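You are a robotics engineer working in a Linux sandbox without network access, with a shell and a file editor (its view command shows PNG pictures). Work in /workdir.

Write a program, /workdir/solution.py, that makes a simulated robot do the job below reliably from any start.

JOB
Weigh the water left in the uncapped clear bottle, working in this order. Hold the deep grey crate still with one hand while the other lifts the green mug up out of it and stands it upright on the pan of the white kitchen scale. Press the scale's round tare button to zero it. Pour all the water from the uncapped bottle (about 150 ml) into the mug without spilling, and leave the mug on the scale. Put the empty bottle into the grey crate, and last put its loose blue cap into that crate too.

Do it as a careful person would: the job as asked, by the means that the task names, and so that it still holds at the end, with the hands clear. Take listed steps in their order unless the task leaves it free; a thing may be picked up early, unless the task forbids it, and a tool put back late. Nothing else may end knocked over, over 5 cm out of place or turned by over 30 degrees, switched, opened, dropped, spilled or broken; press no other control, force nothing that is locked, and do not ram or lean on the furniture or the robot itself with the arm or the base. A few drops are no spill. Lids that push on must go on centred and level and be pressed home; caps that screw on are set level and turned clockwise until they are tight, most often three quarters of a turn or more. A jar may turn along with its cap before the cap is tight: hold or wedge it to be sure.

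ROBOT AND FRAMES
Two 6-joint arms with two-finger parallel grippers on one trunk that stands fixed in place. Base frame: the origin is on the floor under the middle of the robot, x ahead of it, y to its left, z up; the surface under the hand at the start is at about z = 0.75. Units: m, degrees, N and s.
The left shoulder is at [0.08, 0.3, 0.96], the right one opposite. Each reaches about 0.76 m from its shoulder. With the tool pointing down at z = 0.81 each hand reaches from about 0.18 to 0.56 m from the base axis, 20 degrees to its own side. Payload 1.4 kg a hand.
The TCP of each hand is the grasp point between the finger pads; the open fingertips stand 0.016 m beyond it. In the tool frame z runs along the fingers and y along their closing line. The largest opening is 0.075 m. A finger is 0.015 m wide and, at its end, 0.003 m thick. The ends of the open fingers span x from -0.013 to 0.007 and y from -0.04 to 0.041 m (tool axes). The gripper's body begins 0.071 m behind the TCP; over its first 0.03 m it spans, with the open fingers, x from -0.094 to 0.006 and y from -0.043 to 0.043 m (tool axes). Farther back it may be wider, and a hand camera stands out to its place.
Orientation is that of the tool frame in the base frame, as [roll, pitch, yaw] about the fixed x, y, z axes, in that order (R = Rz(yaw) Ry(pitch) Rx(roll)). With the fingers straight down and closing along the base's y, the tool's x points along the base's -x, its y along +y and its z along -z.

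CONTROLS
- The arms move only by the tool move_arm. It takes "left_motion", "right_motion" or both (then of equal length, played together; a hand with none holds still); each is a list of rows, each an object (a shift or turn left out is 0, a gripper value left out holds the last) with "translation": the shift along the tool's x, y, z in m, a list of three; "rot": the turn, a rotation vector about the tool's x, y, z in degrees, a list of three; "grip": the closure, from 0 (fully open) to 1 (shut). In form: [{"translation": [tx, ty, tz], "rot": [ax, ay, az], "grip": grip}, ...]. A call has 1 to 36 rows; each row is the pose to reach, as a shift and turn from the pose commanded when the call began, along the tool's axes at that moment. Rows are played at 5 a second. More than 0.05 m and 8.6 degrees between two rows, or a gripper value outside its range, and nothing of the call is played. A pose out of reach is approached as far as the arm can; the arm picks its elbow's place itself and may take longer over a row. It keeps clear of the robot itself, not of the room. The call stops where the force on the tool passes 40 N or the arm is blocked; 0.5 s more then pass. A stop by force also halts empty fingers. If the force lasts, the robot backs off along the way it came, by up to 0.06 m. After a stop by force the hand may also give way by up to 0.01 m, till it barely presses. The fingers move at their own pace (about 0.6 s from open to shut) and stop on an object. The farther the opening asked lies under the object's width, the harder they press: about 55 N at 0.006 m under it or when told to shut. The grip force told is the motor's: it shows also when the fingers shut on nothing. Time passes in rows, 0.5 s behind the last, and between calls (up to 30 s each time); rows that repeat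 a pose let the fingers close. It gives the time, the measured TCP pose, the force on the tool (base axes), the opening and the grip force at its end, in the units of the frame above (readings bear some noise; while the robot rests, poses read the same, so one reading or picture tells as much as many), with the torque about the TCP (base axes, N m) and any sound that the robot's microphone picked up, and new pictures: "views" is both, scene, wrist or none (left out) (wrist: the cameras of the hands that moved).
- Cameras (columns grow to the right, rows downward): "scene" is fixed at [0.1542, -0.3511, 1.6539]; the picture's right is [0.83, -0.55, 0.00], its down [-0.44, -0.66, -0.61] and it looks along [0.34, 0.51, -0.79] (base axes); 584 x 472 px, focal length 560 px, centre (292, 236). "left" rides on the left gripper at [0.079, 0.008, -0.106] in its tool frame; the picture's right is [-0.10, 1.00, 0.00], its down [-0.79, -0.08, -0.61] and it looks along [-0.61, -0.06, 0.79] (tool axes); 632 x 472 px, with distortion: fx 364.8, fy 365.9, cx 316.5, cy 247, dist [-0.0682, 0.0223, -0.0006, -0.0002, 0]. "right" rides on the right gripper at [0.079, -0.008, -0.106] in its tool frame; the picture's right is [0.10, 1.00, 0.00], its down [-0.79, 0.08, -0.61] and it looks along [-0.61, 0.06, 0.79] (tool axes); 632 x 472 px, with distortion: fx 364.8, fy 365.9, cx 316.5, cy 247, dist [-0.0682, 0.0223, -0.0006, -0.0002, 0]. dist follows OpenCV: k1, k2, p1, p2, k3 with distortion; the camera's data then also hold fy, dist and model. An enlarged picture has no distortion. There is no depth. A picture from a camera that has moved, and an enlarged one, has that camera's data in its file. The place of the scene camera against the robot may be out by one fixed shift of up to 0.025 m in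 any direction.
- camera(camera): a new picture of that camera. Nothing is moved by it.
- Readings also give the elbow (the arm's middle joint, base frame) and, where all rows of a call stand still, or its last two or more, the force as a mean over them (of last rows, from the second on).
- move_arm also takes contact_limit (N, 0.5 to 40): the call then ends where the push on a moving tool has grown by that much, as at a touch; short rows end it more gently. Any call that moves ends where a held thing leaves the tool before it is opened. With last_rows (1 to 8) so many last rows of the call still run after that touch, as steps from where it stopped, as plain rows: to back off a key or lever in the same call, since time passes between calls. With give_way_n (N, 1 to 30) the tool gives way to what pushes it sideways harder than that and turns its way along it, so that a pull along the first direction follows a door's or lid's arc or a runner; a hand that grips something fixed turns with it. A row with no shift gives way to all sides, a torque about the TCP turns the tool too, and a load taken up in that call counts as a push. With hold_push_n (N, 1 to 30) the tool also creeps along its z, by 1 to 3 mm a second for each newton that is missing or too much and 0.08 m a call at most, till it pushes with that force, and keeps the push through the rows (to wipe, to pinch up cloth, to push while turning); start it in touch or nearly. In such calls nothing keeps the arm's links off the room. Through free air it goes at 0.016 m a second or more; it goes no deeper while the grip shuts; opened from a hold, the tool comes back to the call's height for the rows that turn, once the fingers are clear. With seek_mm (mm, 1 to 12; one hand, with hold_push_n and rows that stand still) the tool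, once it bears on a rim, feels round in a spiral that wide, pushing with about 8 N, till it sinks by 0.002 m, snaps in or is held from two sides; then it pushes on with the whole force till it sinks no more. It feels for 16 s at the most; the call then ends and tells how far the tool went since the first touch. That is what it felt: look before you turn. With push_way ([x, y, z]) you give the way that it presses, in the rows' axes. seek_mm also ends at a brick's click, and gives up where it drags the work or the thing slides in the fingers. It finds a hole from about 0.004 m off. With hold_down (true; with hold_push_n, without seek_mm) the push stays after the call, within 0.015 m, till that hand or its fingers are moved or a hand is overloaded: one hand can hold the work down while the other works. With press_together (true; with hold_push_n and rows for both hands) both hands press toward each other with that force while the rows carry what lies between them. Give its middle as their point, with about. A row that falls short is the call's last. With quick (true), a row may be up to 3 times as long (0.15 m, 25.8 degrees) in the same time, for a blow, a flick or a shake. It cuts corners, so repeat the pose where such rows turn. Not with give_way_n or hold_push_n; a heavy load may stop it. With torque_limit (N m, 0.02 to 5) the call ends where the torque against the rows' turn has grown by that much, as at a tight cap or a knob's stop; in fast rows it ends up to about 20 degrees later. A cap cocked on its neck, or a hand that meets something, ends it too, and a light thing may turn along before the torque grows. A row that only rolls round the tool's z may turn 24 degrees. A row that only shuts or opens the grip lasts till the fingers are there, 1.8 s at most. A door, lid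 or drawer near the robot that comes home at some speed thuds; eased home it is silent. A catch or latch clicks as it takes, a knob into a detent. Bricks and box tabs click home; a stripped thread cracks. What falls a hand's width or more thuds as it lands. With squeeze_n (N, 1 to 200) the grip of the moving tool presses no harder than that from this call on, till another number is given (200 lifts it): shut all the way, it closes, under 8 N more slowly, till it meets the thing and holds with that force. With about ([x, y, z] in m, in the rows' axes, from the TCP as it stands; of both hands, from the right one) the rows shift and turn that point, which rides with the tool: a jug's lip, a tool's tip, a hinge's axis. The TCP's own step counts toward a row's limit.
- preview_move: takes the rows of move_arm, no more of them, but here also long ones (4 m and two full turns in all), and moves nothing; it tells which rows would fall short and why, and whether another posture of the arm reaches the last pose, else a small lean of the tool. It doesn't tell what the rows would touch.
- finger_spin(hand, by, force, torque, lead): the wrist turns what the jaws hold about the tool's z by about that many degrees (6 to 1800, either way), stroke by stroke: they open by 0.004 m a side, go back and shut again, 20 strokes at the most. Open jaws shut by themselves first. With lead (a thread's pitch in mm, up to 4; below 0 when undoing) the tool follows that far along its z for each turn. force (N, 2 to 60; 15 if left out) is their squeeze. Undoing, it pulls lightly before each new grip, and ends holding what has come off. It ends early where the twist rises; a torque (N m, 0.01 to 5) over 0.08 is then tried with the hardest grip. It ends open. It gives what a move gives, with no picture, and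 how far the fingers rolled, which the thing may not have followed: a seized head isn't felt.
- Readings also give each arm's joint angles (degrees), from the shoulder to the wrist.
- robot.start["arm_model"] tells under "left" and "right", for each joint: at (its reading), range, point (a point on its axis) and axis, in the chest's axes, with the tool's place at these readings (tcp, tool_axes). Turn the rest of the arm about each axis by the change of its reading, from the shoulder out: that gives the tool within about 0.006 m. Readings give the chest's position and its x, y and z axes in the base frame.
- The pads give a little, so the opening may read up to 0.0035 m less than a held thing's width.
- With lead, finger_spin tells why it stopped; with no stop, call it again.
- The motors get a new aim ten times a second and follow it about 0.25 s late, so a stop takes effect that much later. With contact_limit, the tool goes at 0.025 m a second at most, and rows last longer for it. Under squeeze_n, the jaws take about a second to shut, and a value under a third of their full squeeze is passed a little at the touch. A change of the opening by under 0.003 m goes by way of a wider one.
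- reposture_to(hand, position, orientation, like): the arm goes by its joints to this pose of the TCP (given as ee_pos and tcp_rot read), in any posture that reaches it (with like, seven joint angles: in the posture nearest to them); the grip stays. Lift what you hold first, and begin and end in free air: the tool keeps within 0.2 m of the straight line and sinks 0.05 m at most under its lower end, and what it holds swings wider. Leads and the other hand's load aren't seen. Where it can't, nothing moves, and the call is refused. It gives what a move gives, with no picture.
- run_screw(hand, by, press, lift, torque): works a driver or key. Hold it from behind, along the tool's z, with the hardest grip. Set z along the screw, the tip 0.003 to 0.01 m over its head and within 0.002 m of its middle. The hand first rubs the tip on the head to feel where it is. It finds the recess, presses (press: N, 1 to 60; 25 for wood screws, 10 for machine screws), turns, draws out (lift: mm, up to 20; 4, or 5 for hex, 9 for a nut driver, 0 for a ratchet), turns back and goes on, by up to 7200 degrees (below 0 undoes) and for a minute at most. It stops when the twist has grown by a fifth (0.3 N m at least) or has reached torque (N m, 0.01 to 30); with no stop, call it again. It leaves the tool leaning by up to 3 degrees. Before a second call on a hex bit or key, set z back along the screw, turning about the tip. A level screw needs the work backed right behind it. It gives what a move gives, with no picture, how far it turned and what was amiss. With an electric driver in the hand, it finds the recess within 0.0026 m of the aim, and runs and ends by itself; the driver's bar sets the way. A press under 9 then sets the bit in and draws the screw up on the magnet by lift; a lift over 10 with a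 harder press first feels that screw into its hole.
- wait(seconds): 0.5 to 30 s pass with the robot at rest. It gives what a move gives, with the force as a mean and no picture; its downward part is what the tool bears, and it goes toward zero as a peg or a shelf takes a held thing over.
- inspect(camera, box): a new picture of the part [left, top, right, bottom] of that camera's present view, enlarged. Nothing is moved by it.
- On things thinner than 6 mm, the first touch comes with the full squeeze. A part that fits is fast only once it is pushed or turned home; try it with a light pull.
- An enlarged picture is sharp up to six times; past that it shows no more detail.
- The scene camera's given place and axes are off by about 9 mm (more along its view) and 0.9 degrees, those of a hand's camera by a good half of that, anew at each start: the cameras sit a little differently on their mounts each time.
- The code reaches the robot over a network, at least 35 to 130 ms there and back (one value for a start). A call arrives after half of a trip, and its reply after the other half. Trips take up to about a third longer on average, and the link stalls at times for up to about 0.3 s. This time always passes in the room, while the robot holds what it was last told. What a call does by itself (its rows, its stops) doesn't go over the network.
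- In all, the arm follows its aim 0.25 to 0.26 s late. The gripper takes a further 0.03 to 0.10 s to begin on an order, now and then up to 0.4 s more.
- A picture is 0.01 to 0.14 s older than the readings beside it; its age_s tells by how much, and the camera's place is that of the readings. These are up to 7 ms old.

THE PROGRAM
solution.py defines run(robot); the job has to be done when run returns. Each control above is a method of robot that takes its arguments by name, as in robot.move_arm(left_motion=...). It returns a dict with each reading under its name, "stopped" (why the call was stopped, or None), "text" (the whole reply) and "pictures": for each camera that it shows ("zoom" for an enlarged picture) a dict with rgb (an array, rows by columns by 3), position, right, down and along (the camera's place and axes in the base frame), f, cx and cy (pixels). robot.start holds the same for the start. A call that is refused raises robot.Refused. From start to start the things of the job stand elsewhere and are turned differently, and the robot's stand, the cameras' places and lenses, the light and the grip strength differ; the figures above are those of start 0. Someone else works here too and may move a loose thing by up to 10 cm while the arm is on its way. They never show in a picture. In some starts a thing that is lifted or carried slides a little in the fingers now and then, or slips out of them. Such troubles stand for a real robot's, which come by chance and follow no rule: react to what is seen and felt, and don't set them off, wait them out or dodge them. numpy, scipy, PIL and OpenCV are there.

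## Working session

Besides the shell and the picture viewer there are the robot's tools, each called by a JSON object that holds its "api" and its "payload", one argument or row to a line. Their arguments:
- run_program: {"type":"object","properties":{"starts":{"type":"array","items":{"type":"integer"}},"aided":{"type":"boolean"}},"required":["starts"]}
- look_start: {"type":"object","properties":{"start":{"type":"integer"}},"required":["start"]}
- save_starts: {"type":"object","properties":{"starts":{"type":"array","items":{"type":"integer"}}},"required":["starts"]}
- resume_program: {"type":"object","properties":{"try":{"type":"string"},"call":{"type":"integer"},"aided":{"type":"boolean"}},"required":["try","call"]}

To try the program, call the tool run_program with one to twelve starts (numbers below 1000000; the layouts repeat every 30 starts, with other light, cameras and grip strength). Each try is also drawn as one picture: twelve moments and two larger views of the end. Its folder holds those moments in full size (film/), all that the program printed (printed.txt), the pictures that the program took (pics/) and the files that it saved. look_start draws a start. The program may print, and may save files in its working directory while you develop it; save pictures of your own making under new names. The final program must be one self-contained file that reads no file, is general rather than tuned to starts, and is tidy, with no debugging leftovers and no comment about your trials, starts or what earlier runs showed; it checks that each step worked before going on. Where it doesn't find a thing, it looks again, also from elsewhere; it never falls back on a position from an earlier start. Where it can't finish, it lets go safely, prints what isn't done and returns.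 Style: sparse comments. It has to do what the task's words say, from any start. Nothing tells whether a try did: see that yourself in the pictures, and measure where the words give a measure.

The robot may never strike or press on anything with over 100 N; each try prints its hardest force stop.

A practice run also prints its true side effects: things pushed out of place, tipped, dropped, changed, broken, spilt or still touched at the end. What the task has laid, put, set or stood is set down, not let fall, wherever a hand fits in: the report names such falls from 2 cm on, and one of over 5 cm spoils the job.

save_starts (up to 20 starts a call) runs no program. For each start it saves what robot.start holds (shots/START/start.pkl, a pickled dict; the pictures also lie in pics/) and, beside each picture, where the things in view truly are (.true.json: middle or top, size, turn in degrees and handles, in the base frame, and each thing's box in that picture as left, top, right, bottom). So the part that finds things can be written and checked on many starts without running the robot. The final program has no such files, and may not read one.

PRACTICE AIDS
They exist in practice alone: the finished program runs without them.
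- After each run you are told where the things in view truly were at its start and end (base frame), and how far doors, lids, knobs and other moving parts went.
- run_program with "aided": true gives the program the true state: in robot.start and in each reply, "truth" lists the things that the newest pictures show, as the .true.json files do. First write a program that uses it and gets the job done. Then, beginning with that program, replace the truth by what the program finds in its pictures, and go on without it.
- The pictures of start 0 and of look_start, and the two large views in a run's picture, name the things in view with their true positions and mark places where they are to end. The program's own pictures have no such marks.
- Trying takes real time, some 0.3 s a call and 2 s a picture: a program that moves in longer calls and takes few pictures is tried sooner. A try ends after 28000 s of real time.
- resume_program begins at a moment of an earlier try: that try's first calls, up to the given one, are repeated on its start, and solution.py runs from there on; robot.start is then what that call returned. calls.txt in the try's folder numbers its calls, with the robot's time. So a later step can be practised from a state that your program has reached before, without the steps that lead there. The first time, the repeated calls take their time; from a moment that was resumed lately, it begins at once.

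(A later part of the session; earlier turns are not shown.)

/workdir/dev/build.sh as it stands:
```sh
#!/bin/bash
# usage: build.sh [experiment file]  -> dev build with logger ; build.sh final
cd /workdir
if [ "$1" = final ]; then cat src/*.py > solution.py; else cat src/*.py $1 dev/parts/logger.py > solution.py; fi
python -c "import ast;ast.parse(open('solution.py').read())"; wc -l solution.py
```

```bash
cd /workdir; cat src/h_job.py; cat dev/sim.py
```

```text
# ---------------------------------------------------------------- the job

class Job(Handler):
    # Where each thing is sought first: x, y and reach.
    REGIONS = {"crate": (0.5, 0.22, 0.17), "scale": (0.47, -0.05, 0.2), "mug": (0.48, 0.2, 0.2),
               "bottle": (0.45, -0.2, 0.22), "cap": (0.52, -0.2, 0.24)}

    def __init__(self, robot):
        super().__init__(robot)
        self.things = {name: Thing(vec(x, y, TABLE), np.eye(3)) for name, (x, y, _) in self.REGIONS.items()}
        self.zeroed, self.emptied, self.grams = False, False, None
        self.steps = [("stand the mug on the scale", self.stand_mug, self.on_pan),
                      ("zero the scale", self.tare, lambda: self.zeroed),
                      ("pour the water into the mug", self.pour, lambda: self.emptied),
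                      ("read the water's weight", self.weigh, lambda: self.grams is not None),
                      ("put the bottle into the crate", self.stow_bottle, lambda: self.in_crate("bottle")),
                      ("put the cap into the crate", self.stow_cap, lambda: self.in_crate("cap"))]

    def orient(self):
        """Looks round with both hands, calibrates the arms on those pictures and finds the things in them."""
        for arm in self.arms:
            self.fingers(arm, OPENING)
            self.rise(arm)
        views = self.survey()
        calibrate(self.arms, views)
        for name, (_, _, reach) in self.REGIONS.items():
            if not self.spot(name, views, reach):
                arm = self.left if self.things[name].pos[1] > 0 else self.right
                self.rest(self.other(arm))
                self.find(arm, name, reach)
                self.rest(arm)

    def pan_spots(self):
        x, y = grid(*[(-0.026, 0, 0.026)] * 2)
        return np.c_[self.things["scale"].at(PAN + vec(x, y, 0)), np.hypot(x, y) * 12]

    def table_spots(self, name):
        """Places on the table round the scale that are no nearer to the table's edge than the crate is."""
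        edge, outward = rectangle(np.zeros(3), SCALE_HALF, 5)
        spots = np.concatenate([self.things["scale"].at(edge + outward * gap) for gap in (0.045, 0.075)])
        spots = spots[self.things["crate"].local(spots)[:, 0] > KINDS[name].radius - CRATE_HALF[0]]
        spots = spots[~inside(self.things["crate"], spots)]
        return np.c_[spots[:, :2], np.tile([TABLE, 0], (len(spots), 1))]

    def crate_spots(self):
        x, y = grid(*[np.linspace(-1, 1, n) * (half - CRATE_WALL - 0.058) for half, n in zip(CRATE_HALF, (7, 6))])
        return np.c_[self.things["crate"].at(vec(x, y, CRATE_FLOOR)), 0 * x]

    def on_pan(self):
        mug = self.things.get("mug")
        return mug and abs(self.things["scale"].local(mug.pos) - PAN)[:2].max() < 0.038

    def in_crate(self, name):
        return name in self.things and inside(self.things["crate"], self.things[name].pos)

    def withdraw(self, arm):
        self.let_go(arm)
        self.rest(arm)

    def carry(self, arm, grip, spots):
        self.pick(arm, grip, lambda held: self.placings(arm, grip, held, spots)[2].max())
        self.put(arm, spots)

    def stand_mug(self):
        left, right = self.arms

        def hold_merit(pos, rot):
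            holding = right.but(q=right.solve(pos, rot), width=CRATE_WALL)
            on_pan = [Thing(spot[:3], self.things["mug"].rot) for spot in self.pan_spots()[::2]]
            placing = max(self.grips(left, MUG_RIM, mug, holding)[2].max() for mug in on_pan)
            return 0.7 * self.grips(left, MUG_RIM, other=holding)[2].max() + 0.3 * max(placing, -3)

        def pan_merit(held, other):
            return self.placings(left, MUG_RIM, held, self.pan_spots(), other)[2].max()

        if self.in_crate("mug"):
            self.take(right, CRATE_RIM, hold_merit)
        self.pick(left, MUG_RIM, lambda held: max(pan_merit(held, right), pan_merit(held, self.resting(right)) - 4, -9))
        if pan_merit(left.load, right) == -np.inf:
            self.withdraw(right)
        self.put(left, self.pan_spots())
        self.withdraw(left)
        self.withdraw(right)

    def read_display(self, arm):
        """Reads the scale from where the hand is and, if that fails, from elsewhere."""
        scale = self.things["scale"]
        for q in (arm.q, *self.viewpoints(arm, "scale")):
            self.travel(arm, q)
            view = self.zoom(arm, scale.at(DISPLAY + vec(*grid((-0.025, 0.025), (-0.075, 0.045)), 0)))
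            grams = view and grams_shown(view, nearby(KINDS["scale"], view, scale))
            if grams is not None:
                self.rest(arm)
                return grams
        raise Failure("the scale's display can't be read")

    def tare(self):
        if not self.confirm(self.right, "bottle"):
            self.find(self.right, "bottle")
            self.rest(self.right)
        arm = max(self.arms, key=lambda arm: self.grips(arm, TARE)[2].max())
        self.press_down(arm, *self.approach(arm, TARE, lambda pos, rot: 1), 0.009)
        self.withdraw(arm)
        self.zeroed = self.on_pan() and self.read_display(self.right) == 0

    def tipping(self, held, heading, spin, tilts):
        """The hand's poses that tip the bottle over the mug."""
        pos, rot = pouring(self.things["mug"].at(UP * MUG_HEIGHT), heading, spin, tilts)
        return pos - rot @ held.rot.T @ held.pos, rot @ held.rot.T

    def best_tipping(self, held):
        """The merit of the best way to tip the bottle over the mug, its heading, and the bottle's spin."""
        heading, spin = grid(np.arange(0, 360, 15), np.arange(0, 360, 15))
        pos, rot = self.tipping(held, heading, spin, np.linspace(TIPS[0], TIPS[-1], 7)[:, None])
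        merit = self.space(self.right.but(width=2 * BOTTLE_RADIUS, grip=BOTTLE_BODY, load=held)).merit(pos, rot)
        return merit.max(), heading[merit.argmax()], spin[merit.argmax()]

    def pour(self):
        left, right = self.arms

        def path(first, last):
            return right.solve(*self.tipping(right.load, heading, spin, np.linspace(first, last, 13)))

        def watch_mug():
            for q in self.viewpoints(left, "mug", right.but(q=np.r_[path(TIPS[0], TIPS[-1])[::2], [right.q]])):
                self.travel(left, q)
                if self.confirm(left, "mug"):
                    return
            raise Failure("the mug is not where it was")

        self.pick(right, BOTTLE_BODY, lambda held: self.best_tipping(held)[0])
        merit, heading, spin = self.best_tipping(right.load)
        if merit == -np.inf:
            raise Failure("the right arm has no way to tip the bottle over the mug")
        watch_mug()
        self.travel(right, path(TIPS[0], TIPS[1])[0])
        if not self.confirm(left, "mug"):
            watch_mug()
        tilt = TIPS[0]
        try:
            for goal in TIPS[1:]:
                tracked = self.check_load(right)
                ahead = path(tilt, min(goal, TIPS[-1] - 6))
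                if not tracked or right.chain.slack(ahead).min() < 1 or self.space(right).clearance(ahead).min() < 0:
                    raise Failure("the bottle has slid too far in the fingers")
                if tilt == TIPS[2]:
                    self.settle(right, *right.pose(ahead[0]), 0.003)
                self.follow({right: np.r_[[right.q], path(tilt, goal)[2:]]}, np.clip((goal - tilt) / 36, 0.16, 0.7))
                tilt = goal
            self.call("wait", seconds=3)
            self.check_load(right)
            self.emptied = right.load.carried_to(*right.pose()).lean > TIPS[-1] - 9
        finally:
            self.play({right: np.r_[[right.q], path(tilt, TIPS[0])[1:]]}, 0.7)
        self.rest(left)
        spots = self.table_spots("bottle")
        spots[:, 3] = [1 - self.grips(right.but(load=None), BOTTLE_NECK, Thing(spot[:3], np.eye(3)))[2].max() for spot in spots]
        self.put(right, spots)
        self.rise(right)

    def weigh(self):
        self.rest(self.right)
        self.grams = self.read_display(self.right)

    def stow_bottle(self):
        self.carry(self.right, BOTTLE_NECK, self.crate_spots())

    def stow_cap(self):
        left, right = self.arms

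        def left_merit(pos):
            return self.grips(left, CAP_SIDES, Thing(pos, np.eye(3)), self.resting(right))[2].max()

        if left_merit(self.things["cap"].pos) < -1.5:
            spots = self.table_spots("cap")
            spots[:, 3] = [1 - left_merit(spot[:3]) for spot in spots]
            self.carry(right, CAP_SIDES, spots)
        self.withdraw(right)
        self.carry(left, CAP_SIDES, self.crate_spots())
        self.withdraw(left)

    def work(self):
        self.orient()
        for words, step, done in self.steps:
            if not done():
                step()
                if not done():
                    raise Failure(f"the try to {words} did not work")

    def free(self, arm):
        """Sets down what the hand carries, lets go and takes the hand out of the way."""
        self.call("wait", seconds=1)
        if arm.load and arm.width > EMPTY:
            self.ease(arm)
            self.put(arm, np.r_[self.table_spots(arm.grip.name), self.crate_spots()])
        self.let_go(arm)
        self.ease(arm)
        self.rise(arm)
        self.rest(arm)
        arm.command = arm.q + arm.trim

    def abandon(self, arm):
        """Lowers what the hand carries where it is, and lets go."""
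        if arm.load:
            foot = arm.load.carried_to(*arm.pose()).pos
            self.play({arm: self.line(arm, arm.pose()[0] - UP * (foot[2] - self.floor(foot)))}, 0.3, contact_limit=12)
        self.let_go(arm)
        self.rise(arm)

    def attempt(self, action, *arguments):
        try:
            action(*arguments)
            return True
        except (Failure, self.robot.Refused) as trouble:
            print(f"Trouble: {trouble}.")
            return False


def run(robot):
    job = Job(robot)
    ready = True
    for _ in range(9):
        if ready and job.attempt(job.work):
            print(f"Done. The water in the mug weighs {job.grams} g.")
            if job.grams < 0.9 * WATER_GRAMS:
                print("That is less than the bottle should have held; some water may have missed the mug.")
            return
        ready = all([job.attempt(job.free, arm) for arm in job.arms])
    for arm in job.arms:
        job.attempt(job.abandon, arm)
    print("Not done: " + "; ".join(words for words, _, done in job.steps if not done()) + ".")
# kinematic stand-in for the robot: checks the planning offline with true places
from dev.off import *
def desc(rot):
    z=rot[:,2];return f"h{bearing(-rot[:,0]+z):.0f} t{np.degrees(np.arccos(-z[2])):.0f}"
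WID={'crate':.012,'mug':.004,'cap':.031}
imprint=lambda *a:None
Job.pick.__globals__['imprint']=imprint
class Dry(Job):
    verbose=True
    def __init__(s,n,seed=None,shift={}):
        class Rb: pass
        rb=Rb();rb.start=pickle.load(open(f'shots/{n}/start.pkl','rb'));super().__init__(rb);T=[]
        for f in glob.glob(f'shots/{n}/pics/*.true.json'): T+=json.load(open(f))['things']
        s.things=true_things({'truth':T});s.notes=[];s.rows=0;s.minroom=1
        if 'mug' not in s.things: s.things['mug']=Thing(s.things['crate'].at([-.029,-.03,.012]),about('z',180.))
        if 'cap' not in s.things: s.things['cap']=Thing(s.things['scale'].at([.13,-.12,0]),np.eye(3))
        for k,v in shift.items(): s.things[k].pos=s.things[k].pos+v
        if seed is not None:
            X=sorted(glob.glob('runs/0*/x.pkl'));x=pickle.load(open(X[(seed*7+n)%len(X)],'rb'));rng=np.random.default_rng(seed+n)
            for a,e in zip(s.arms,x.reshape(2,-1)): a.set_errors(e*a.SPREAD)
            for t in s.things.values(): t.pos=t.pos+vec(*rng.normal(size=2)*.002,0)
        for a,p in zip(s.arms,(s.SURVEY[0],s.SURVEY[-1])): a.q=s.lookout(a,*p)
    def play(s,paths,speed=1,**o):
        s.rows+=len(list(s.timed(paths,speed).values())[0])+4
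        for a,p in paths.items():
            if a.chain.slack(p).min()<0: s.notes.append(f'LIMIT {a.name} {a.chain.slack(p).min():.1f}')
            a.q=p[-1]
    def fingers(s,arm,w,force=200): arm.width=w if w or force==200 else s.gw
    def take(s,arm,grip,onward):
        s.gw=np.mean(grip.widths);return super().take(arm,grip,onward)
    def choose(s,arm,grip,onward):
        t=time.time();p,r=super().choose(arm,grip,onward)
        s.notes.append(f"{arm.name[0]}:{grip.candidates.__name__} {desc(r)} m{s.space(arm,grip.touch).merit([p[None]],r[None])[0]:.1f}");return p,r
    def call(s,*a,**k): pass
    def best_tipping(s,*a):
        r=super().best_tipping(*a)
        if s.right.load: s.notes.append(f'pour h{r[1]} m{r[0]:.2f}')
        return r
    def confirm(s,*a): return True
    def find(s,*a,**k): pass
    def look(s,arm): pass
    def check_load(s,arm): return True
    def read_display(s,arm):
        s.notes.append(f'vp{len(list(s.viewpoints(arm,"scale")))}');s.rest(arm);return 0
    def press_down(s,arm,pos,rot,lag):
        s.slide(arm,pos,rot)
        if arm.load:
            sp=s.space(arm.but(load=None),('floor',));g=dict(zip(sp.distances(pos[None]),sp.gaps(arm.q)));k=min(g,key=g.get)
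            s.notes.append(f"put {np.round(arm.load.carried_to(pos,rot).pos[:2],2)} {desc(rot)} {k}{g[k]*1000:.0f}")
    def withdraw(s,arm):
        if s.left.load and arm.grip is CRATE_RIM: s.notes.append('EARLY')
        super().withdraw(arm)
if __name__=='__main__':
    steps=(sys.argv[1] if sys.argv[1]!='all' else 'stand_mug,tare,pour,weigh,stow_bottle,stow_cap').split(',')
    for n in map(int,sys.argv[3:]):
        j=Dry(n,int(sys.argv[2]));t=time.time();c=j.things['crate'].pos[:2]
        try:
            for st in steps: getattr(j,st)()
        except Failure as e: j.notes.append('FAIL '+str(e))
        print(n,c,f'{time.time()-t:.0f}s rows{j.rows}',' | '.join(j.notes))
```

```bash
cd /workdir; cp -r src bak/src_014; dev/build.sh dev/parts/none.py; (python -m dev.sim all 1 0 1 2 3 4 5 6 7 8 9 > /tmp/s1.txt 2>&1 &) ; python -m dev.sim all 1 10 11 12 13 14 15 16 17 18 19 > /tmp/s2.txt 2>&1; sleep 20; cat /tmp/s1.txt /tmp/s2.txt
```

```text
1544 solution.py
0 [0.5107 0.2816] 26s rows1015 r:crate_rim h0 t73 m1.0 | l:mug_rim h-30 t35 m1.0 | put [ 0.47 -0.01] h-0 t35 arm35 | l:tare_button h-61 t50 m0.2 | vp4 | r:bottle_body h60 t65 m1.0 | pour h120 m0.94 | put [ 0.4  -0.17] h-40 t65 floor32 | vp4 | r:bottle_neck h40 t65 m1.0 | put [0.38 0.2 ] h70 t65 crate44 | r:cap_sides h70 t40 m0.5 | put [ 0.4  -0.17] h30 t40 floor28 | l:cap_sides h-50 t25 m1.0 | put [0.55 0.27] h-30 t25 crate58
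1 [0.5104 0.279 ] 27s rows1044 r:crate_rim h0 t73 m1.0 | l:mug_rim h-30 t35 m1.0 | put [ 0.47 -0.01] h-0 t35 arm31 | l:tare_button h-70 t40 m0.5 | vp4 | r:bottle_body h30 t65 m1.0 | pour h120 m0.94 | put [ 0.4  -0.17] h-43 t65 floor32 | vp4 | r:bottle_neck h20 t65 m1.0 | put [0.38 0.2 ] h70 t65 crate44 | r:cap_sides h-10 t25 m0.4 | put [ 0.4  -0.17] h80 t25 scale52 | l:cap_sides h-60 t25 m1.0 | put [0.55 0.26] h-30 t25 crate58
2 [0.5141 0.2749] 25s rows987 r:crate_rim h0 t73 m1.0 | l:mug_rim h-30 t30 m1.0 | put [ 0.47 -0.01] h-0 t30 arm30 | l:tare_button h-70 t40 m0.5 | vp4 | r:bottle_body h10 t65 m1.0 | pour h120 m0.94 | put [ 0.4  -0.17] h81 t65 floor32 | vp4 | r:bottle_neck h30 t65 m1.0 | put [0.39 0.2 ] h70 t65 crate44 | r:cap_sides h70 t40 m0.1 | put [ 0.4  -0.17] h30 t40 floor28 | l:cap_sides h-50 t25 m1.0 | put [0.56 0.26] h-30 t25 crate58
3 [0.5087 0.2297] 31s rows1035 r:crate_rim h0 t73 m1.0 | l:mug_rim h-30 t30 m1.0 | put [ 0.48 -0.03] h10 t30 arm29 | l:tare_button h-31 t40 m1.0 | vp4 | r:bottle_body h20 t65 m1.0 | pour h120 m0.94 | put [ 0.48 -0.22] h80 t65 floor32 | vp4 | r:bottle_neck h60 t55 m1.0 | put [0.38 0.15] h60 t55 crate46 | r:cap_sides h70 t35 m0.7 | put [ 0.4  -0.22] h-70 t35 scale28 | l:cap_sides h-60 t35 m1.0 | put [0.55 0.21] h-30 t35 floor41
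4 [0.5124 0.2754] 30s rows1029 r:crate_rim h1 t73 m1.0 | l:mug_rim h-30 t35 m1.0 | put [ 0.5  -0.01] h-0 t35 arm30 | l:tare_button h-110 t10 m1.0 | vp4 | r:bottle_body h20 t65 m1.0 | pour h120 m0.94 | put [ 0.4  -0.17] h82 t65 floor32 | vp4 | r:bottle_neck h0 t65 m1.0 | put [0.38 0.19] h70 t65 crate43 | r:cap_sides h70 t40 m0.6 | put [ 0.4  -0.17] h-60 t40 floor28 | l:cap_sides h-60 t25 m1.0 | put [0.56 0.26] h-30 t25 crate57
5 [0.4691 0.2826] 29s rows1017 r:crate_rim h90 t73 m1.0 | l:mug_rim h-60 t10 m1.0 | put [ 0.44 -0.01] h40 t10 arm36 | l:tare_button h-100 t10 m1.0 | vp4 | r:bottle_body h30 t70 m1.0 | pour h345 m0.88 | put [ 0.34 -0.17] h78 t70 floor30 | vp4 | r:bottle_neck h10 t60 m1.0 | put [0.34 0.2 ] h70 t60 crate49 | r:cap_sides h90 t35 m1.0 | put [ 0.34 -0.14] h80 t35 scale31 | l:cap_sides h-90 t15 m1.0 | put [0.47 0.27] h-50 t15 crate38
6 [0.51   0.1806] 34s rows1061 r:crate_rim h0 t77 m1.0 | l:mug_rim h-40 t35 m1.0 | put [ 0.47 -0.09] h10 t35 arm30 | l:tare_button h-31 t40 m1.0 | vp4 | r:bottle_body h20 t65 m1.0 | pour h105 m0.94 | put [ 0.4  -0.27] h-53 t65 floor32 | vp4 | r:bottle_neck h50 t55 m1.0 | put [0.38 0.13] h30 t55 crate46 | r:cap_sides h-30 t20 m0.9 | put [ 0.4  -0.27] h60 t20 scale45 | l:cap_sides h-50 t45 m0.5 | put [0.6  0.23] h0 t45 floor15
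7 [0.5065 0.2273] 21s rows1014 r:crate_rim h0 t73 m1.0 | l:mug_rim h-30 t30 m1.0 | put [ 0.47 -0.03] h10 t30 arm34 | l:tare_button h-43 t30 m1.0 | vp4 | r:bottle_body h0 t65 m1.0 | pour h120 m0.94 | put [ 0.44 -0.22] h76 t65 floor32 | vp4 | r:bottle_neck h50 t55 m1.0 | put [0.38 0.15] h70 t55 crate51 | r:cap_sides h-20 t25 m0.9 | put [ 0.39 -0.22] h70 t25 scale50 | l:cap_sides h-60 t35 m1.0 | put [0.55 0.21] h-30 t35 floor41
8 [0.4644 0.2295] 22s rows1019 r:crate_rim h89 t73 m1.0 | l:mug_rim h-40 t35 m1.0 | put [ 0.47 -0.08] h-40 t35 crate25 | l:tare_button h-133 t30 m1.0 | vp4 | r:bottle_body h70 t65 m1.0 | pour h105 m0.94 | put [ 0.39 -0.22] h71 t65 floor32 | vp4 | r:bottle_neck h-20 t55 m1.0 | put [0.38 0.15] h60 t55 crate47 | r:cap_sides h-90 t0 m1.0 | put [ 0.34 -0.19] h-90 t0 scale32 | l:cap_sides h-90 t25 m1.0 | put [0.51 0.21] h-30 t25 bottle51
9 [0.5078 0.1785] 26s rows996 r:crate_rim h0 t73 m1.0 | l:mug_rim h-30 t35 m1.0 | put [ 0.47 -0.08] h10 t35 arm30 | l:tare_button h-73 t30 m1.0 | vp4 | r:bottle_body h50 t65 m1.0 | pour h105 m0.94 | put [ 0.44 -0.27] h68 t65 floor32 | vp4 | r:bottle_neck h10 t55 m1.0 | put [0.38 0.13] h30 t55 crate46 | r:cap_sides h-30 t20 m1.0 | put [ 0.4  -0.27] h60 t20 scale45 | l:cap_sides h-60 t40 m1.0 | put [0.55 0.13] h-40 t40 floor28
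10 [0.5601 0.2827] 27s rows997 r:crate_rim h0 t77 m1.0 | l:mug_rim h-30 t30 m1.0 | put [0.52 0.01] h10 t30 arm30 | r:tare_button h-41 t40 m1.0 | vp4 | r:bottle_body h20 t65 m1.0 | pour h105 m0.94 | put [ 0.45 -0.17] h84 t65 floor32 | vp4 | r:bottle_neck h-40 t70 m1.0 | put [0.43 0.2 ] h60 t70 crate29 | r:cap_sides h30 t40 m0.1 | put [ 0.45 -0.17] h-10 t40 floor28 | l:cap_sides h-60 t35 m1.0 | put [0.6  0.27] h-30 t35 floor41
11 [0.51   0.2321] 27s rows1048 r:crate_rim h0 t73 m1.0 | l:mug_rim h-30 t35 m1.0 | put [ 0.47 -0.03] h10 t35 arm33 | l:tare_button h-97 t40 m1.0 | vp4 | r:bottle_body h60 t65 m1.0 | pour h120 m0.94 | put [ 0.4  -0.22] h-42 t65 floor32 | vp4 | r:bottle_neck h-20 t55 m1.0 | put [0.38 0.15] h60 t55 crate46 | r:cap_sides h-20 t25 m0.6 | put [ 0.4  -0.22] h70 t25 scale50 | l:cap_sides h-60 t35 m1.0 | put [0.55 0.22] h-30 t35 floor41
12 [0.4637 0.1738] 30s rows1040 r:crate_rim h0 t77 m1.0 | l:mug_rim h-30 t35 m1.0 | put [ 0.45 -0.11] h-0 t35 arm28 | l:tare_button h-111 t20 m1.0 | vp3 | r:bottle_body h60 t65 m1.0 | pour h105 m0.94 | put [ 0.35 -0.27] h51 t65 floor32 | vp3 | r:bottle_neck h10 t55 m1.0 | put [0.38 0.13] h70 t55 crate30 | r:cap_sides h80 t35 m0.8 | put [ 0.35 -0.27] h-60 t35 scale39 | l:cap_sides h-60 t40 m1.0 | put [0.55 0.13] h-40 t40 floor28
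13 [0.5114 0.278 ] 29s rows997 r:crate_rim h0 t73 m1.0 | l:mug_rim h-30 t30 m1.0 | put [ 0.47 -0.02] h-0 t30 arm27 | l:tare_button h-70 t40 m0.5 | vp4 | r:bottle_body h20 t65 m1.0 | pour h120 m0.94 | put [ 0.39 -0.18] h84 t65 floor32 | vp4 | r:bottle_neck h60 t65 m1.0 | put [0.38 0.2 ] h70 t65 crate44 | r:cap_sides h-10 t30 m0.5 | put [ 0.39 -0.18] h80 t30 floor53 | l:cap_sides h-60 t30 m1.0 | put [0.55 0.26] h-30 t30 floor53
14 [0.5071 0.2781] 34s rows1032 r:crate_rim h0 t77 m1.0 | l:mug_rim h-30 t35 m1.0 | put [0.47 0.01] h10 t35 arm29 | l:tare_button h-51 t50 m1.0 | vp4 | r:bottle_body h70 t65 m1.0 | pour h120 m0.94 | put [ 0.4  -0.17] h-38 t65 floor32 | vp4 | r:bottle_neck h70 t65 m1.0 | put [0.38 0.2 ] h70 t65 crate44 | r:cap_sides h-20 t25 m0.6 | put [ 0.4  -0.17] h70 t25 scale50 | l:cap_sides h-60 t30 m1.0 | put [0.55 0.26] h-30 t30 floor53
15 [0.5088 0.2313] 31s rows1049 r:crate_rim h0 t73 m1.0 | l:mug_rim h-30 t30 m1.0 | put [ 0.47 -0.03] h10 t30 arm29 | l:tare_button h-41 t40 m1.0 | vp4 | r:bottle_body h-30 t65 m1.0 | pour h120 m0.94 | put [ 0.4  -0.22] h-47 t65 floor32 | vp4 | r:bottle_neck h50 t60 m1.0 | put [0.38 0.15] h70 t60 crate49 | r:cap_sides h70 t40 m0.9 | put [ 0.4  -0.22] h30 t40 floor28 | l:cap_sides h-60 t35 m1.0 | put [0.55 0.22] h-30 t35 floor41
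16 [0.4622 0.1807] 27s rows1042 r:crate_rim h0 t77 m1.0 | l:mug_rim h-30 t25 m1.0 | put [ 0.42 -0.09] h10 t25 arm33 | l:tare_button h-53 t30 m1.0 | vp4 | r:bottle_body h40 t65 m1.0 | pour h105 m0.94 | put [ 0.35 -0.27] h59 t65 floor32 | vp4 | r:bottle_neck h-40 t55 m1.0 | put [0.38 0.13] h70 t55 crate30 | r:cap_sides h-60 t10 m1.0 | put [ 0.35 -0.27] h30 t10 scale39 | l:cap_sides h-60 t40 m1.0 | put [0.55 0.13] h-40 t40 floor28
17 [0.5591 0.1777] 25s rows998 r:crate_rim h90 t60 m1.0 | l:mug_rim h-30 t40 m1.0 | EARLY | put [ 0.52 -0.11] h-20 t40 crate34 | l:tare_button h-113 t30 m0.4 | vp4 | r:bottle_body h50 t65 m1.0 | pour h105 m0.94 | put [ 0.45 -0.27] h67 t65 floor32 | vp4 | r:bottle_neck h-30 t55 m1.0 | put [0.43 0.1 ] h50 t55 crate41 | r:cap_sides h-10 t35 m0.0 | put [ 0.38 -0.11] h-30 t35 mug23 | l:cap_sides h-10 t25 m0.9 | put [0.56 0.16] h-40 t25 crate42
18 [0.4653 0.231 ] 23s rows1000 r:crate_rim h89 t73 m1.0 | l:mug_rim h-40 t30 m1.0 | put [ 0.47 -0.04] h20 t30 arm27 | r:tare_button h52 t10 m1.0 | vp4 | r:bottle_body h60 t65 m1.0 | pour h120 m0.94 | put [ 0.39 -0.22] h72 t65 floor32 | vp4 | r:bottle_neck h-10 t55 m1.0 | put [0.34 0.19] h70 t55 crate30 | r:cap_sides h-80 t0 m1.0 | put [ 0.35 -0.19] h-90 t0 scale32 | l:cap_sides h-90 t25 m1.0 | put [0.51 0.21] h-30 t25 bottle54
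19 [0.5093 0.2324] 29s rows988 r:crate_rim h0 t73 m1.0 | l:mug_rim h-40 t35 m1.0 | put [ 0.47 -0.06] h-0 t35 arm31 | l:tare_button h-70 t40 m0.5 | vp4 | r:bottle_body h30 t65 m1.0 | pour h105 m0.94 | put [ 0.4  -0.22] h71 t65 floor32 | vp4 | r:bottle_neck h-20 t55 m1.0 | put [0.38 0.15] h60 t55 crate46 | r:cap_sides h80 t40 m0.9 | put [ 0.4  -0.22] h30 t40 floor28 | l:cap_sides h-30 t35 m1.0 | put [0.55 0.22] h-30 t35 floor41
```

{"api": "run_program", "payload": {
  "starts": [45,47,49,65,77,60,61,69,70,72,76,78],
  "aided": true
}}

```text
start 45: the program ran to its end; ended at 690 s after 337 calls; force stops 0; side effects: none; picture: runs/015_start45/film.png
truly, at the start (base frame, m): spare crate middle [0.51, 0.23, 0.835], turned 0.0 degrees; mug middle [0.462, 0.2, 0.809], turned 180.0 degrees; kitchen scale pan top [0.498, -0.06, 0.768], turned -90.0 degrees; kitchen scale tare button middle [0.394, -0.115, 0.769], slid to -0.0 (shut 0.0, open 0.002); water bottle middle [0.398, -0.237, 0.856], turned -163.0 degrees; spare crate top [0.51, 0.23, 0.762], turned 0.0 degrees; lid middle [0.61, -0.18, 0.756], turned -90.0 degrees; kitchen scale middle [0.48, -0.06, 0.759], turned -90.0 degrees
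truly, at the end (base frame, m): spare crate middle [0.51, 0.231, 0.835], turned 0.0 degrees; mug middle [0.454, -0.036, 0.815], turned -180.0 degrees; kitchen scale pan top [0.498, -0.06, 0.768], turned -90.0 degrees; kitchen scale tare button middle [0.394, -0.115, 0.769], slid to -0.0 (shut 0.0, open 0.002); water bottle middle [0.383, 0.151, 0.868], turned -82.0 degrees; spare crate top [0.51, 0.231, 0.762], turned 0.0 degrees; lid middle [0.551, 0.212, 0.768], turned -60.0 degrees
truly, parts that move: kitchen scale tare button slides from 0 (shut) to 2 (open) mm: -0 at the start, -0 to 2 on the way, -0 at the end
Trouble: a move was stopped: stopped in row 13 (left hand): the held thing left the tool; the commanded pose is now the measured one.
Trouble: a move was stopped: stopped in row 14 (left hand): the held thing left the tool; the commanded pose is now the measured one.
Done. The water in the mug weighs 154 g.

start 47: the program ran to its end; ended at 422 s after 211 calls; force stops 0; side effects: none; picture: runs/015_start47/film.png
truly, at the start (base frame, m): spare crate middle [0.56, 0.18, 0.835], turned 0.0 degrees; mug middle [0.512, 0.15, 0.809], turned 180.0 degrees; kitchen scale pan top [0.548, -0.11, 0.768], turned -90.0 degrees; kitchen scale tare button middle [0.444, -0.165, 0.769], slid to -0.0 (shut 0.0, open 0.002); water bottle middle [0.427, -0.251, 0.856], turned -87.0 degrees; lid middle [0.66, -0.23, 0.756], turned -90.0 degrees; kitchen scale middle [0.53, -0.11, 0.759], turned -90.0 degrees
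truly, at the end (base frame, m): spare crate middle [0.56, 0.18, 0.835], turned 0.0 degrees; mug middle [0.506, -0.09, 0.815], turned -159.0 degrees; kitchen scale pan top [0.548, -0.11, 0.768], turned -90.0 degrees; kitchen scale tare button middle [0.444, -0.165, 0.769], slid to -0.0 (shut 0.0, open 0.002); water bottle middle [0.432, 0.1, 0.868], turned -67.0 degrees; spare crate top [0.56, 0.18, 0.762], turned 0.0 degrees; lid middle [0.56, 0.161, 0.768], turned -89.0 degrees
truly, parts that move: kitchen scale tare button slides from 0 (shut) to 2 (open) mm: -0 at the start, -0 to 0.9 on the way, -0 at the end
Done. The water in the mug weighs 155 g.

start 49: the program ran to its end; ended at 425 s after 213 calls; force stops 0; side effects: none; picture: runs/015_start49/film.png
truly, at the start (base frame, m): spare crate middle [0.51, 0.23, 0.835], turned 0.0 degrees; mug middle [0.462, 0.2, 0.809], turned 180.0 degrees; kitchen scale pan top [0.498, -0.06, 0.768], turned -90.0 degrees; kitchen scale tare button middle [0.394, -0.115, 0.769], slid to -0.0 (shut 0.0, open 0.002); water bottle middle [0.455, -0.216, 0.856], turned -161.0 degrees; spare crate top [0.51, 0.23, 0.762], turned 0.0 degrees; lid middle [0.61, -0.18, 0.756], turned -90.0 degrees; kitchen scale middle [0.48, -0.06, 0.759], turned -90.0 degrees
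truly, at the end (base frame, m): spare crate middle [0.51, 0.23, 0.835], turned 0.0 degrees; mug middle [0.46, -0.069, 0.815], turned -149.0 degrees; kitchen scale pan top [0.498, -0.06, 0.768], turned -90.0 degrees; kitchen scale tare button middle [0.394, -0.115, 0.769], slid to -0.0 (shut 0.0, open 0.002); water bottle middle [0.382, 0.15, 0.868], turned -21.0 degrees; spare crate top [0.51, 0.23, 0.762], turned 0.0 degrees; lid middle [0.554, 0.21, 0.768], turned -142.0 degrees
truly, parts that move: kitchen scale tare button slides from 0 (shut) to 2 (open) mm: -0 at the start, -0 to 2 on the way, -0 at the end
Done. The water in the mug weighs 155 g.

start 65: the program ran to its end; ended at 507 s after 254 calls; force stops 0; side effects: none; picture: runs/015_start65/film.png
truly, at the start (base frame, m): spare crate middle [0.468, 0.279, 0.835], turned 0.0 degrees; mug middle [0.415, 0.249, 0.809], turned 180.0 degrees; kitchen scale pan top [0.448, -0.01, 0.768], turned -90.0 degrees; kitchen scale tare button middle [0.344, -0.065, 0.769], slid to -0.0 (shut 0.0, open 0.002); water bottle middle [0.488, -0.169, 0.856], turned 32.0 degrees; spare crate top [0.468, 0.279, 0.762], turned 0.0 degrees; lid middle [0.56, -0.13, 0.756], turned -90.0 degrees; kitchen scale middle [0.43, -0.01, 0.759], turned -90.0 degrees
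truly, at the end (base frame, m): spare crate middle [0.467, 0.278, 0.835], turned 0.0 degrees; mug middle [0.467, -0.022, 0.815], turned -40.0 degrees; kitchen scale pan top [0.448, -0.01, 0.768], turned -90.0 degrees; kitchen scale tare button middle [0.344, -0.065, 0.769], slid to -0.0 (shut 0.0, open 0.002); water bottle middle [0.339, 0.201, 0.868], turned 114.0 degrees; spare crate top [0.467, 0.278, 0.762], turned 0.0 degrees; lid middle [0.466, 0.26, 0.768], turned -50.0 degrees
truly, parts that move: kitchen scale tare button slides from 0 (shut) to 2 (open) mm: -0 at the start, -0 to 2 on the way, -0 at the end
Trouble: the bottle is not to be seen.
Done. The water in the mug weighs 155 g.

start 77: the program ran to its end; ended at 578 s after 290 calls; force stops 0; side effects: none; picture: runs/015_start77/film.png
truly, at the start (base frame, m): spare crate middle [0.56, 0.18, 0.835], turned 0.0 degrees; mug middle [0.512, 0.15, 0.809], turned 180.0 degrees; kitchen scale pan top [0.548, -0.11, 0.768], turned -90.0 degrees; water bottle middle [0.427, -0.251, 0.856], turned -87.0 degrees; lid middle [0.66, -0.23, 0.756], turned -90.0 degrees; kitchen scale middle [0.53, -0.11, 0.759], turned -90.0 degrees
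truly, at the end (base frame, m): spare crate middle [0.559, 0.18, 0.835], turned 0.0 degrees; mug middle [0.515, -0.127, 0.815], turned -116.0 degrees; kitchen scale tare button middle [0.444, -0.165, 0.769], slid to -0.0 (shut 0.0, open 0.002); water bottle middle [0.431, 0.1, 0.868], turned -12.0 degrees; spare crate top [0.559, 0.18, 0.762], turned 0.0 degrees; lid middle [0.559, 0.164, 0.768], turned -146.0 degrees
truly, parts that move: kitchen scale tare button slides from 0 (shut) to 2 (open) mm: -0 at the start, -0 to 2 on the way, -0 at the end
Trouble: there is no room to set the mug down.
Done. The water in the mug weighs 154 g.

start 60: the program ran to its end; ended at 429 s after 213 calls; force stops 0; side effects: none; picture: runs/015_start60/film.png
truly, at the start (base frame, m): spare crate middle [0.51, 0.28, 0.835], turned 0.0 degrees; mug middle [0.462, 0.25, 0.809], turned 180.0 degrees; kitchen scale pan top [0.498, -0.01, 0.768], turned -90.0 degrees; kitchen scale tare button middle [0.394, -0.065, 0.769], slid to -0.0 (shut 0.0, open 0.002); water bottle middle [0.4, -0.154, 0.856], turned 150.0 degrees; spare crate top [0.51, 0.28, 0.762], turned 0.0 degrees; lid middle [0.61, -0.13, 0.756], turned -90.0 degrees; kitchen scale middle [0.48, -0.01, 0.759], turned -90.0 degrees
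truly, at the end (base frame, m): spare crate middle [0.51, 0.281, 0.835], turned 0.0 degrees; mug middle [0.461, -0.02, 0.815], turned -149.0 degrees; kitchen scale pan top [0.498, -0.01, 0.768], turned -90.0 degrees; kitchen scale tare button middle [0.394, -0.065, 0.769], slid to -0.0 (shut 0.0, open 0.002); water bottle middle [0.384, 0.208, 0.868], turned 52.0 degrees; spare crate top [0.51, 0.281, 0.762], turned 0.0 degrees; lid middle [0.554, 0.261, 0.768], turned -53.0 degrees
truly, parts that move: kitchen scale tare button slides from 0 (shut) to 2 (open) mm: -0 at the start, -0 to 0.8 on the way, -0 at the end
Done. The water in the mug weighs 155 g.

start 61: the program ran to its end; ended at 440 s after 215 calls; force stops 0; side effects: none; picture: runs/015_start61/film.png
truly, at the start (base frame, m): spare crate middle [0.51, 0.28, 0.835], turned 0.0 degrees; mug middle [0.462, 0.25, 0.809], turned 180.0 degrees; kitchen scale pan top [0.498, -0.01, 0.768], turned -90.0 degrees; kitchen scale tare button middle [0.394, -0.065, 0.769], slid to -0.0 (shut 0.0, open 0.002); water bottle middle [0.467, -0.151, 0.856], turned 103.0 degrees; spare crate top [0.51, 0.28, 0.762], turned 0.0 degrees; lid middle [0.61, -0.13, 0.756], turned -90.0 degrees; kitchen scale middle [0.48, -0.01, 0.759], turned -90.0 degrees
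truly, at the end (base frame, m): spare crate middle [0.51, 0.28, 0.835], turned 0.0 degrees; mug middle [0.459, -0.015, 0.815], turned -153.0 degrees; kitchen scale pan top [0.498, -0.01, 0.768], turned -90.0 degrees; kitchen scale tare button middle [0.394, -0.065, 0.769], slid to -0.0 (shut 0.0, open 0.002); water bottle middle [0.383, 0.199, 0.868], turned 123.0 degrees; spare crate top [0.51, 0.28, 0.762], turned 0.0 degrees; lid middle [0.55, 0.26, 0.768], turned -60.0 degrees
truly, parts that move: kitchen scale tare button slides from 0 (shut) to 2 (open) mm: -0 at the start, -0 to 2 on the way, -0 at the end
Done. The water in the mug weighs 155 g.

start 69: the program ran to its end; ended at 518 s after 252 calls; force stops 1, the hardest at 40 N; side effects: none; picture: runs/015_start69/film.png
truly, at the start (base frame, m): spare crate middle [0.51, 0.18, 0.835], turned 0.0 degrees; mug middle [0.462, 0.15, 0.809], turned 180.0 degrees; kitchen scale pan top [0.498, -0.11, 0.768], turned -90.0 degrees; kitchen scale tare button middle [0.394, -0.165, 0.769], slid to -0.0 (shut 0.0, open 0.002); water bottle middle [0.443, -0.252, 0.856], turned -8.0 degrees; spare crate top [0.51, 0.18, 0.762], turned 0.0 degrees; lid middle [0.61, -0.23, 0.756], turned -90.0 degrees; kitchen scale middle [0.48, -0.11, 0.759], turned -90.0 degrees
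truly, at the end (base frame, m): spare crate middle [0.51, 0.179, 0.835], turned 0.0 degrees; mug middle [0.465, -0.094, 0.815], turned -131.0 degrees; kitchen scale pan top [0.498, -0.11, 0.768], turned -90.0 degrees; kitchen scale tare button middle [0.394, -0.165, 0.769], slid to -0.0 (shut 0.0, open 0.002); water bottle middle [0.425, 0.127, 0.868], turned 3.0 degrees; spare crate top [0.51, 0.179, 0.762], turned 0.0 degrees; lid middle [0.552, 0.196, 0.768], turned -89.0 degrees; kitchen scale middle [0.48, -0.11, 0.759], turned -90.0 degrees
truly, parts that move: kitchen scale tare button slides from 0 (shut) to 2 (open) mm: -0 at the start, -0 to 2 on the way, -0 at the end
Trouble: the bottle is not to be seen.
Done. The water in the mug weighs 155 g.

start 70: the program ran to its end; ended at 409 s after 203 calls; force stops 0; side effects: none; picture: runs/015_start70/film.png
truly, at the start (base frame, m): spare crate middle [0.56, 0.28, 0.835], turned 0.0 degrees; mug middle [0.512, 0.25, 0.809], turned 180.0 degrees; kitchen scale pan top [0.548, -0.01, 0.768], turned -90.0 degrees; kitchen scale tare button middle [0.444, -0.065, 0.769], slid to -0.0 (shut 0.0, open 0.002); water bottle middle [0.49, -0.17, 0.856], turned 156.0 degrees; lid middle [0.66, -0.13, 0.756], turned -90.0 degrees; kitchen scale middle [0.53, -0.01, 0.759], turned -90.0 degrees
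truly, at the end (base frame, m): spare crate middle [0.56, 0.279, 0.835], turned 0.0 degrees; mug middle [0.511, -0.024, 0.815], turned -139.0 degrees; kitchen scale pan top [0.548, -0.01, 0.768], turned -90.0 degrees; kitchen scale tare button middle [0.444, -0.065, 0.769], slid to -0.0 (shut 0.0, open 0.002); water bottle middle [0.434, 0.198, 0.868], turned -125.0 degrees; spare crate top [0.56, 0.279, 0.762], turned 0.0 degrees; lid middle [0.605, 0.258, 0.768], turned -94.0 degrees
truly, parts that move: kitchen scale tare button slides from 0 (shut) to 2 (open) mm: -0 at the start, -0 to 1.9 on the way, -0 at the end
Done. The water in the mug weighs 155 g.

start 72: the program ran to its end; ended at 439 s after 212 calls; force stops 0; side effects: none; picture: runs/015_start72/film.png
truly, at the start (base frame, m): spare crate middle [0.46, 0.18, 0.835], turned 0.0 degrees; mug middle [0.412, 0.15, 0.809], turned 180.0 degrees; kitchen scale pan top [0.448, -0.11, 0.768], turned -90.0 degrees; kitchen scale tare button middle [0.344, -0.165, 0.769], slid to -0.0 (shut 0.0, open 0.002); water bottle middle [0.351, -0.27, 0.856], turned -91.0 degrees; spare crate top [0.46, 0.18, 0.762], turned 0.0 degrees; lid middle [0.56, -0.23, 0.756], turned -90.0 degrees; kitchen scale middle [0.43, -0.11, 0.759], turned -90.0 degrees
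truly, at the end (base frame, m): spare crate middle [0.46, 0.18, 0.835], turned 0.0 degrees; mug middle [0.416, -0.1, 0.815], turned -131.0 degrees; kitchen scale pan top [0.448, -0.11, 0.768], turned -90.0 degrees; kitchen scale tare button middle [0.344, -0.165, 0.769], slid to -0.0 (shut 0.0, open 0.002); water bottle middle [0.381, 0.128, 0.868], turned -12.0 degrees; spare crate top [0.46, 0.18, 0.762], turned 0.0 degrees; lid middle [0.548, 0.19, 0.768], turned -63.0 degrees; kitchen scale middle [0.43, -0.11, 0.759], turned -90.0 degrees
truly, parts that move: kitchen scale tare button slides from 0 (shut) to 2 (open) mm: -0 at the start, -0 to 2 on the way, -0 at the end
Done. The water in the mug weighs 155 g.

start 76: the program ran to its end; ended at 408 s after 206 calls; force stops 0; side effects: none; picture: runs/015_start76/film.png
truly, at the start (base frame, m): spare crate middle [0.46, 0.18, 0.835], turned 0.0 degrees; mug middle [0.412, 0.15, 0.809], turned 180.0 degrees; kitchen scale pan top [0.448, -0.11, 0.768], turned -90.0 degrees; kitchen scale tare button middle [0.344, -0.165, 0.769], slid to -0.0 (shut 0.0, open 0.002); water bottle middle [0.459, -0.247, 0.856], turned -169.0 degrees; spare crate top [0.46, 0.18, 0.762], turned 0.0 degrees; lid middle [0.56, -0.23, 0.756], turned -90.0 degrees; kitchen scale middle [0.43, -0.11, 0.759], turned -90.0 degrees
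truly, at the end (base frame, m): spare crate middle [0.461, 0.182, 0.835], turned 0.0 degrees; mug middle [0.434, -0.116, 0.815], turned -151.0 degrees; kitchen scale pan top [0.448, -0.11, 0.768], turned -90.0 degrees; kitchen scale tare button middle [0.344, -0.165, 0.769], slid to -0.0 (shut 0.0, open 0.002); water bottle middle [0.375, 0.133, 0.868], turned -89.0 degrees; spare crate top [0.461, 0.182, 0.762], turned 0.0 degrees; lid middle [0.547, 0.193, 0.768], turned -47.0 degrees; kitchen scale middle [0.43, -0.11, 0.759], turned -90.0 degrees
truly, parts that move: kitchen scale tare button slides from 0 (shut) to 2 (open) mm: -0 at the start, -0 to 2 on the way, -0 at the end
Done. The water in the mug weighs 155 g.

start 78: the simulator could not run this start; take another
```

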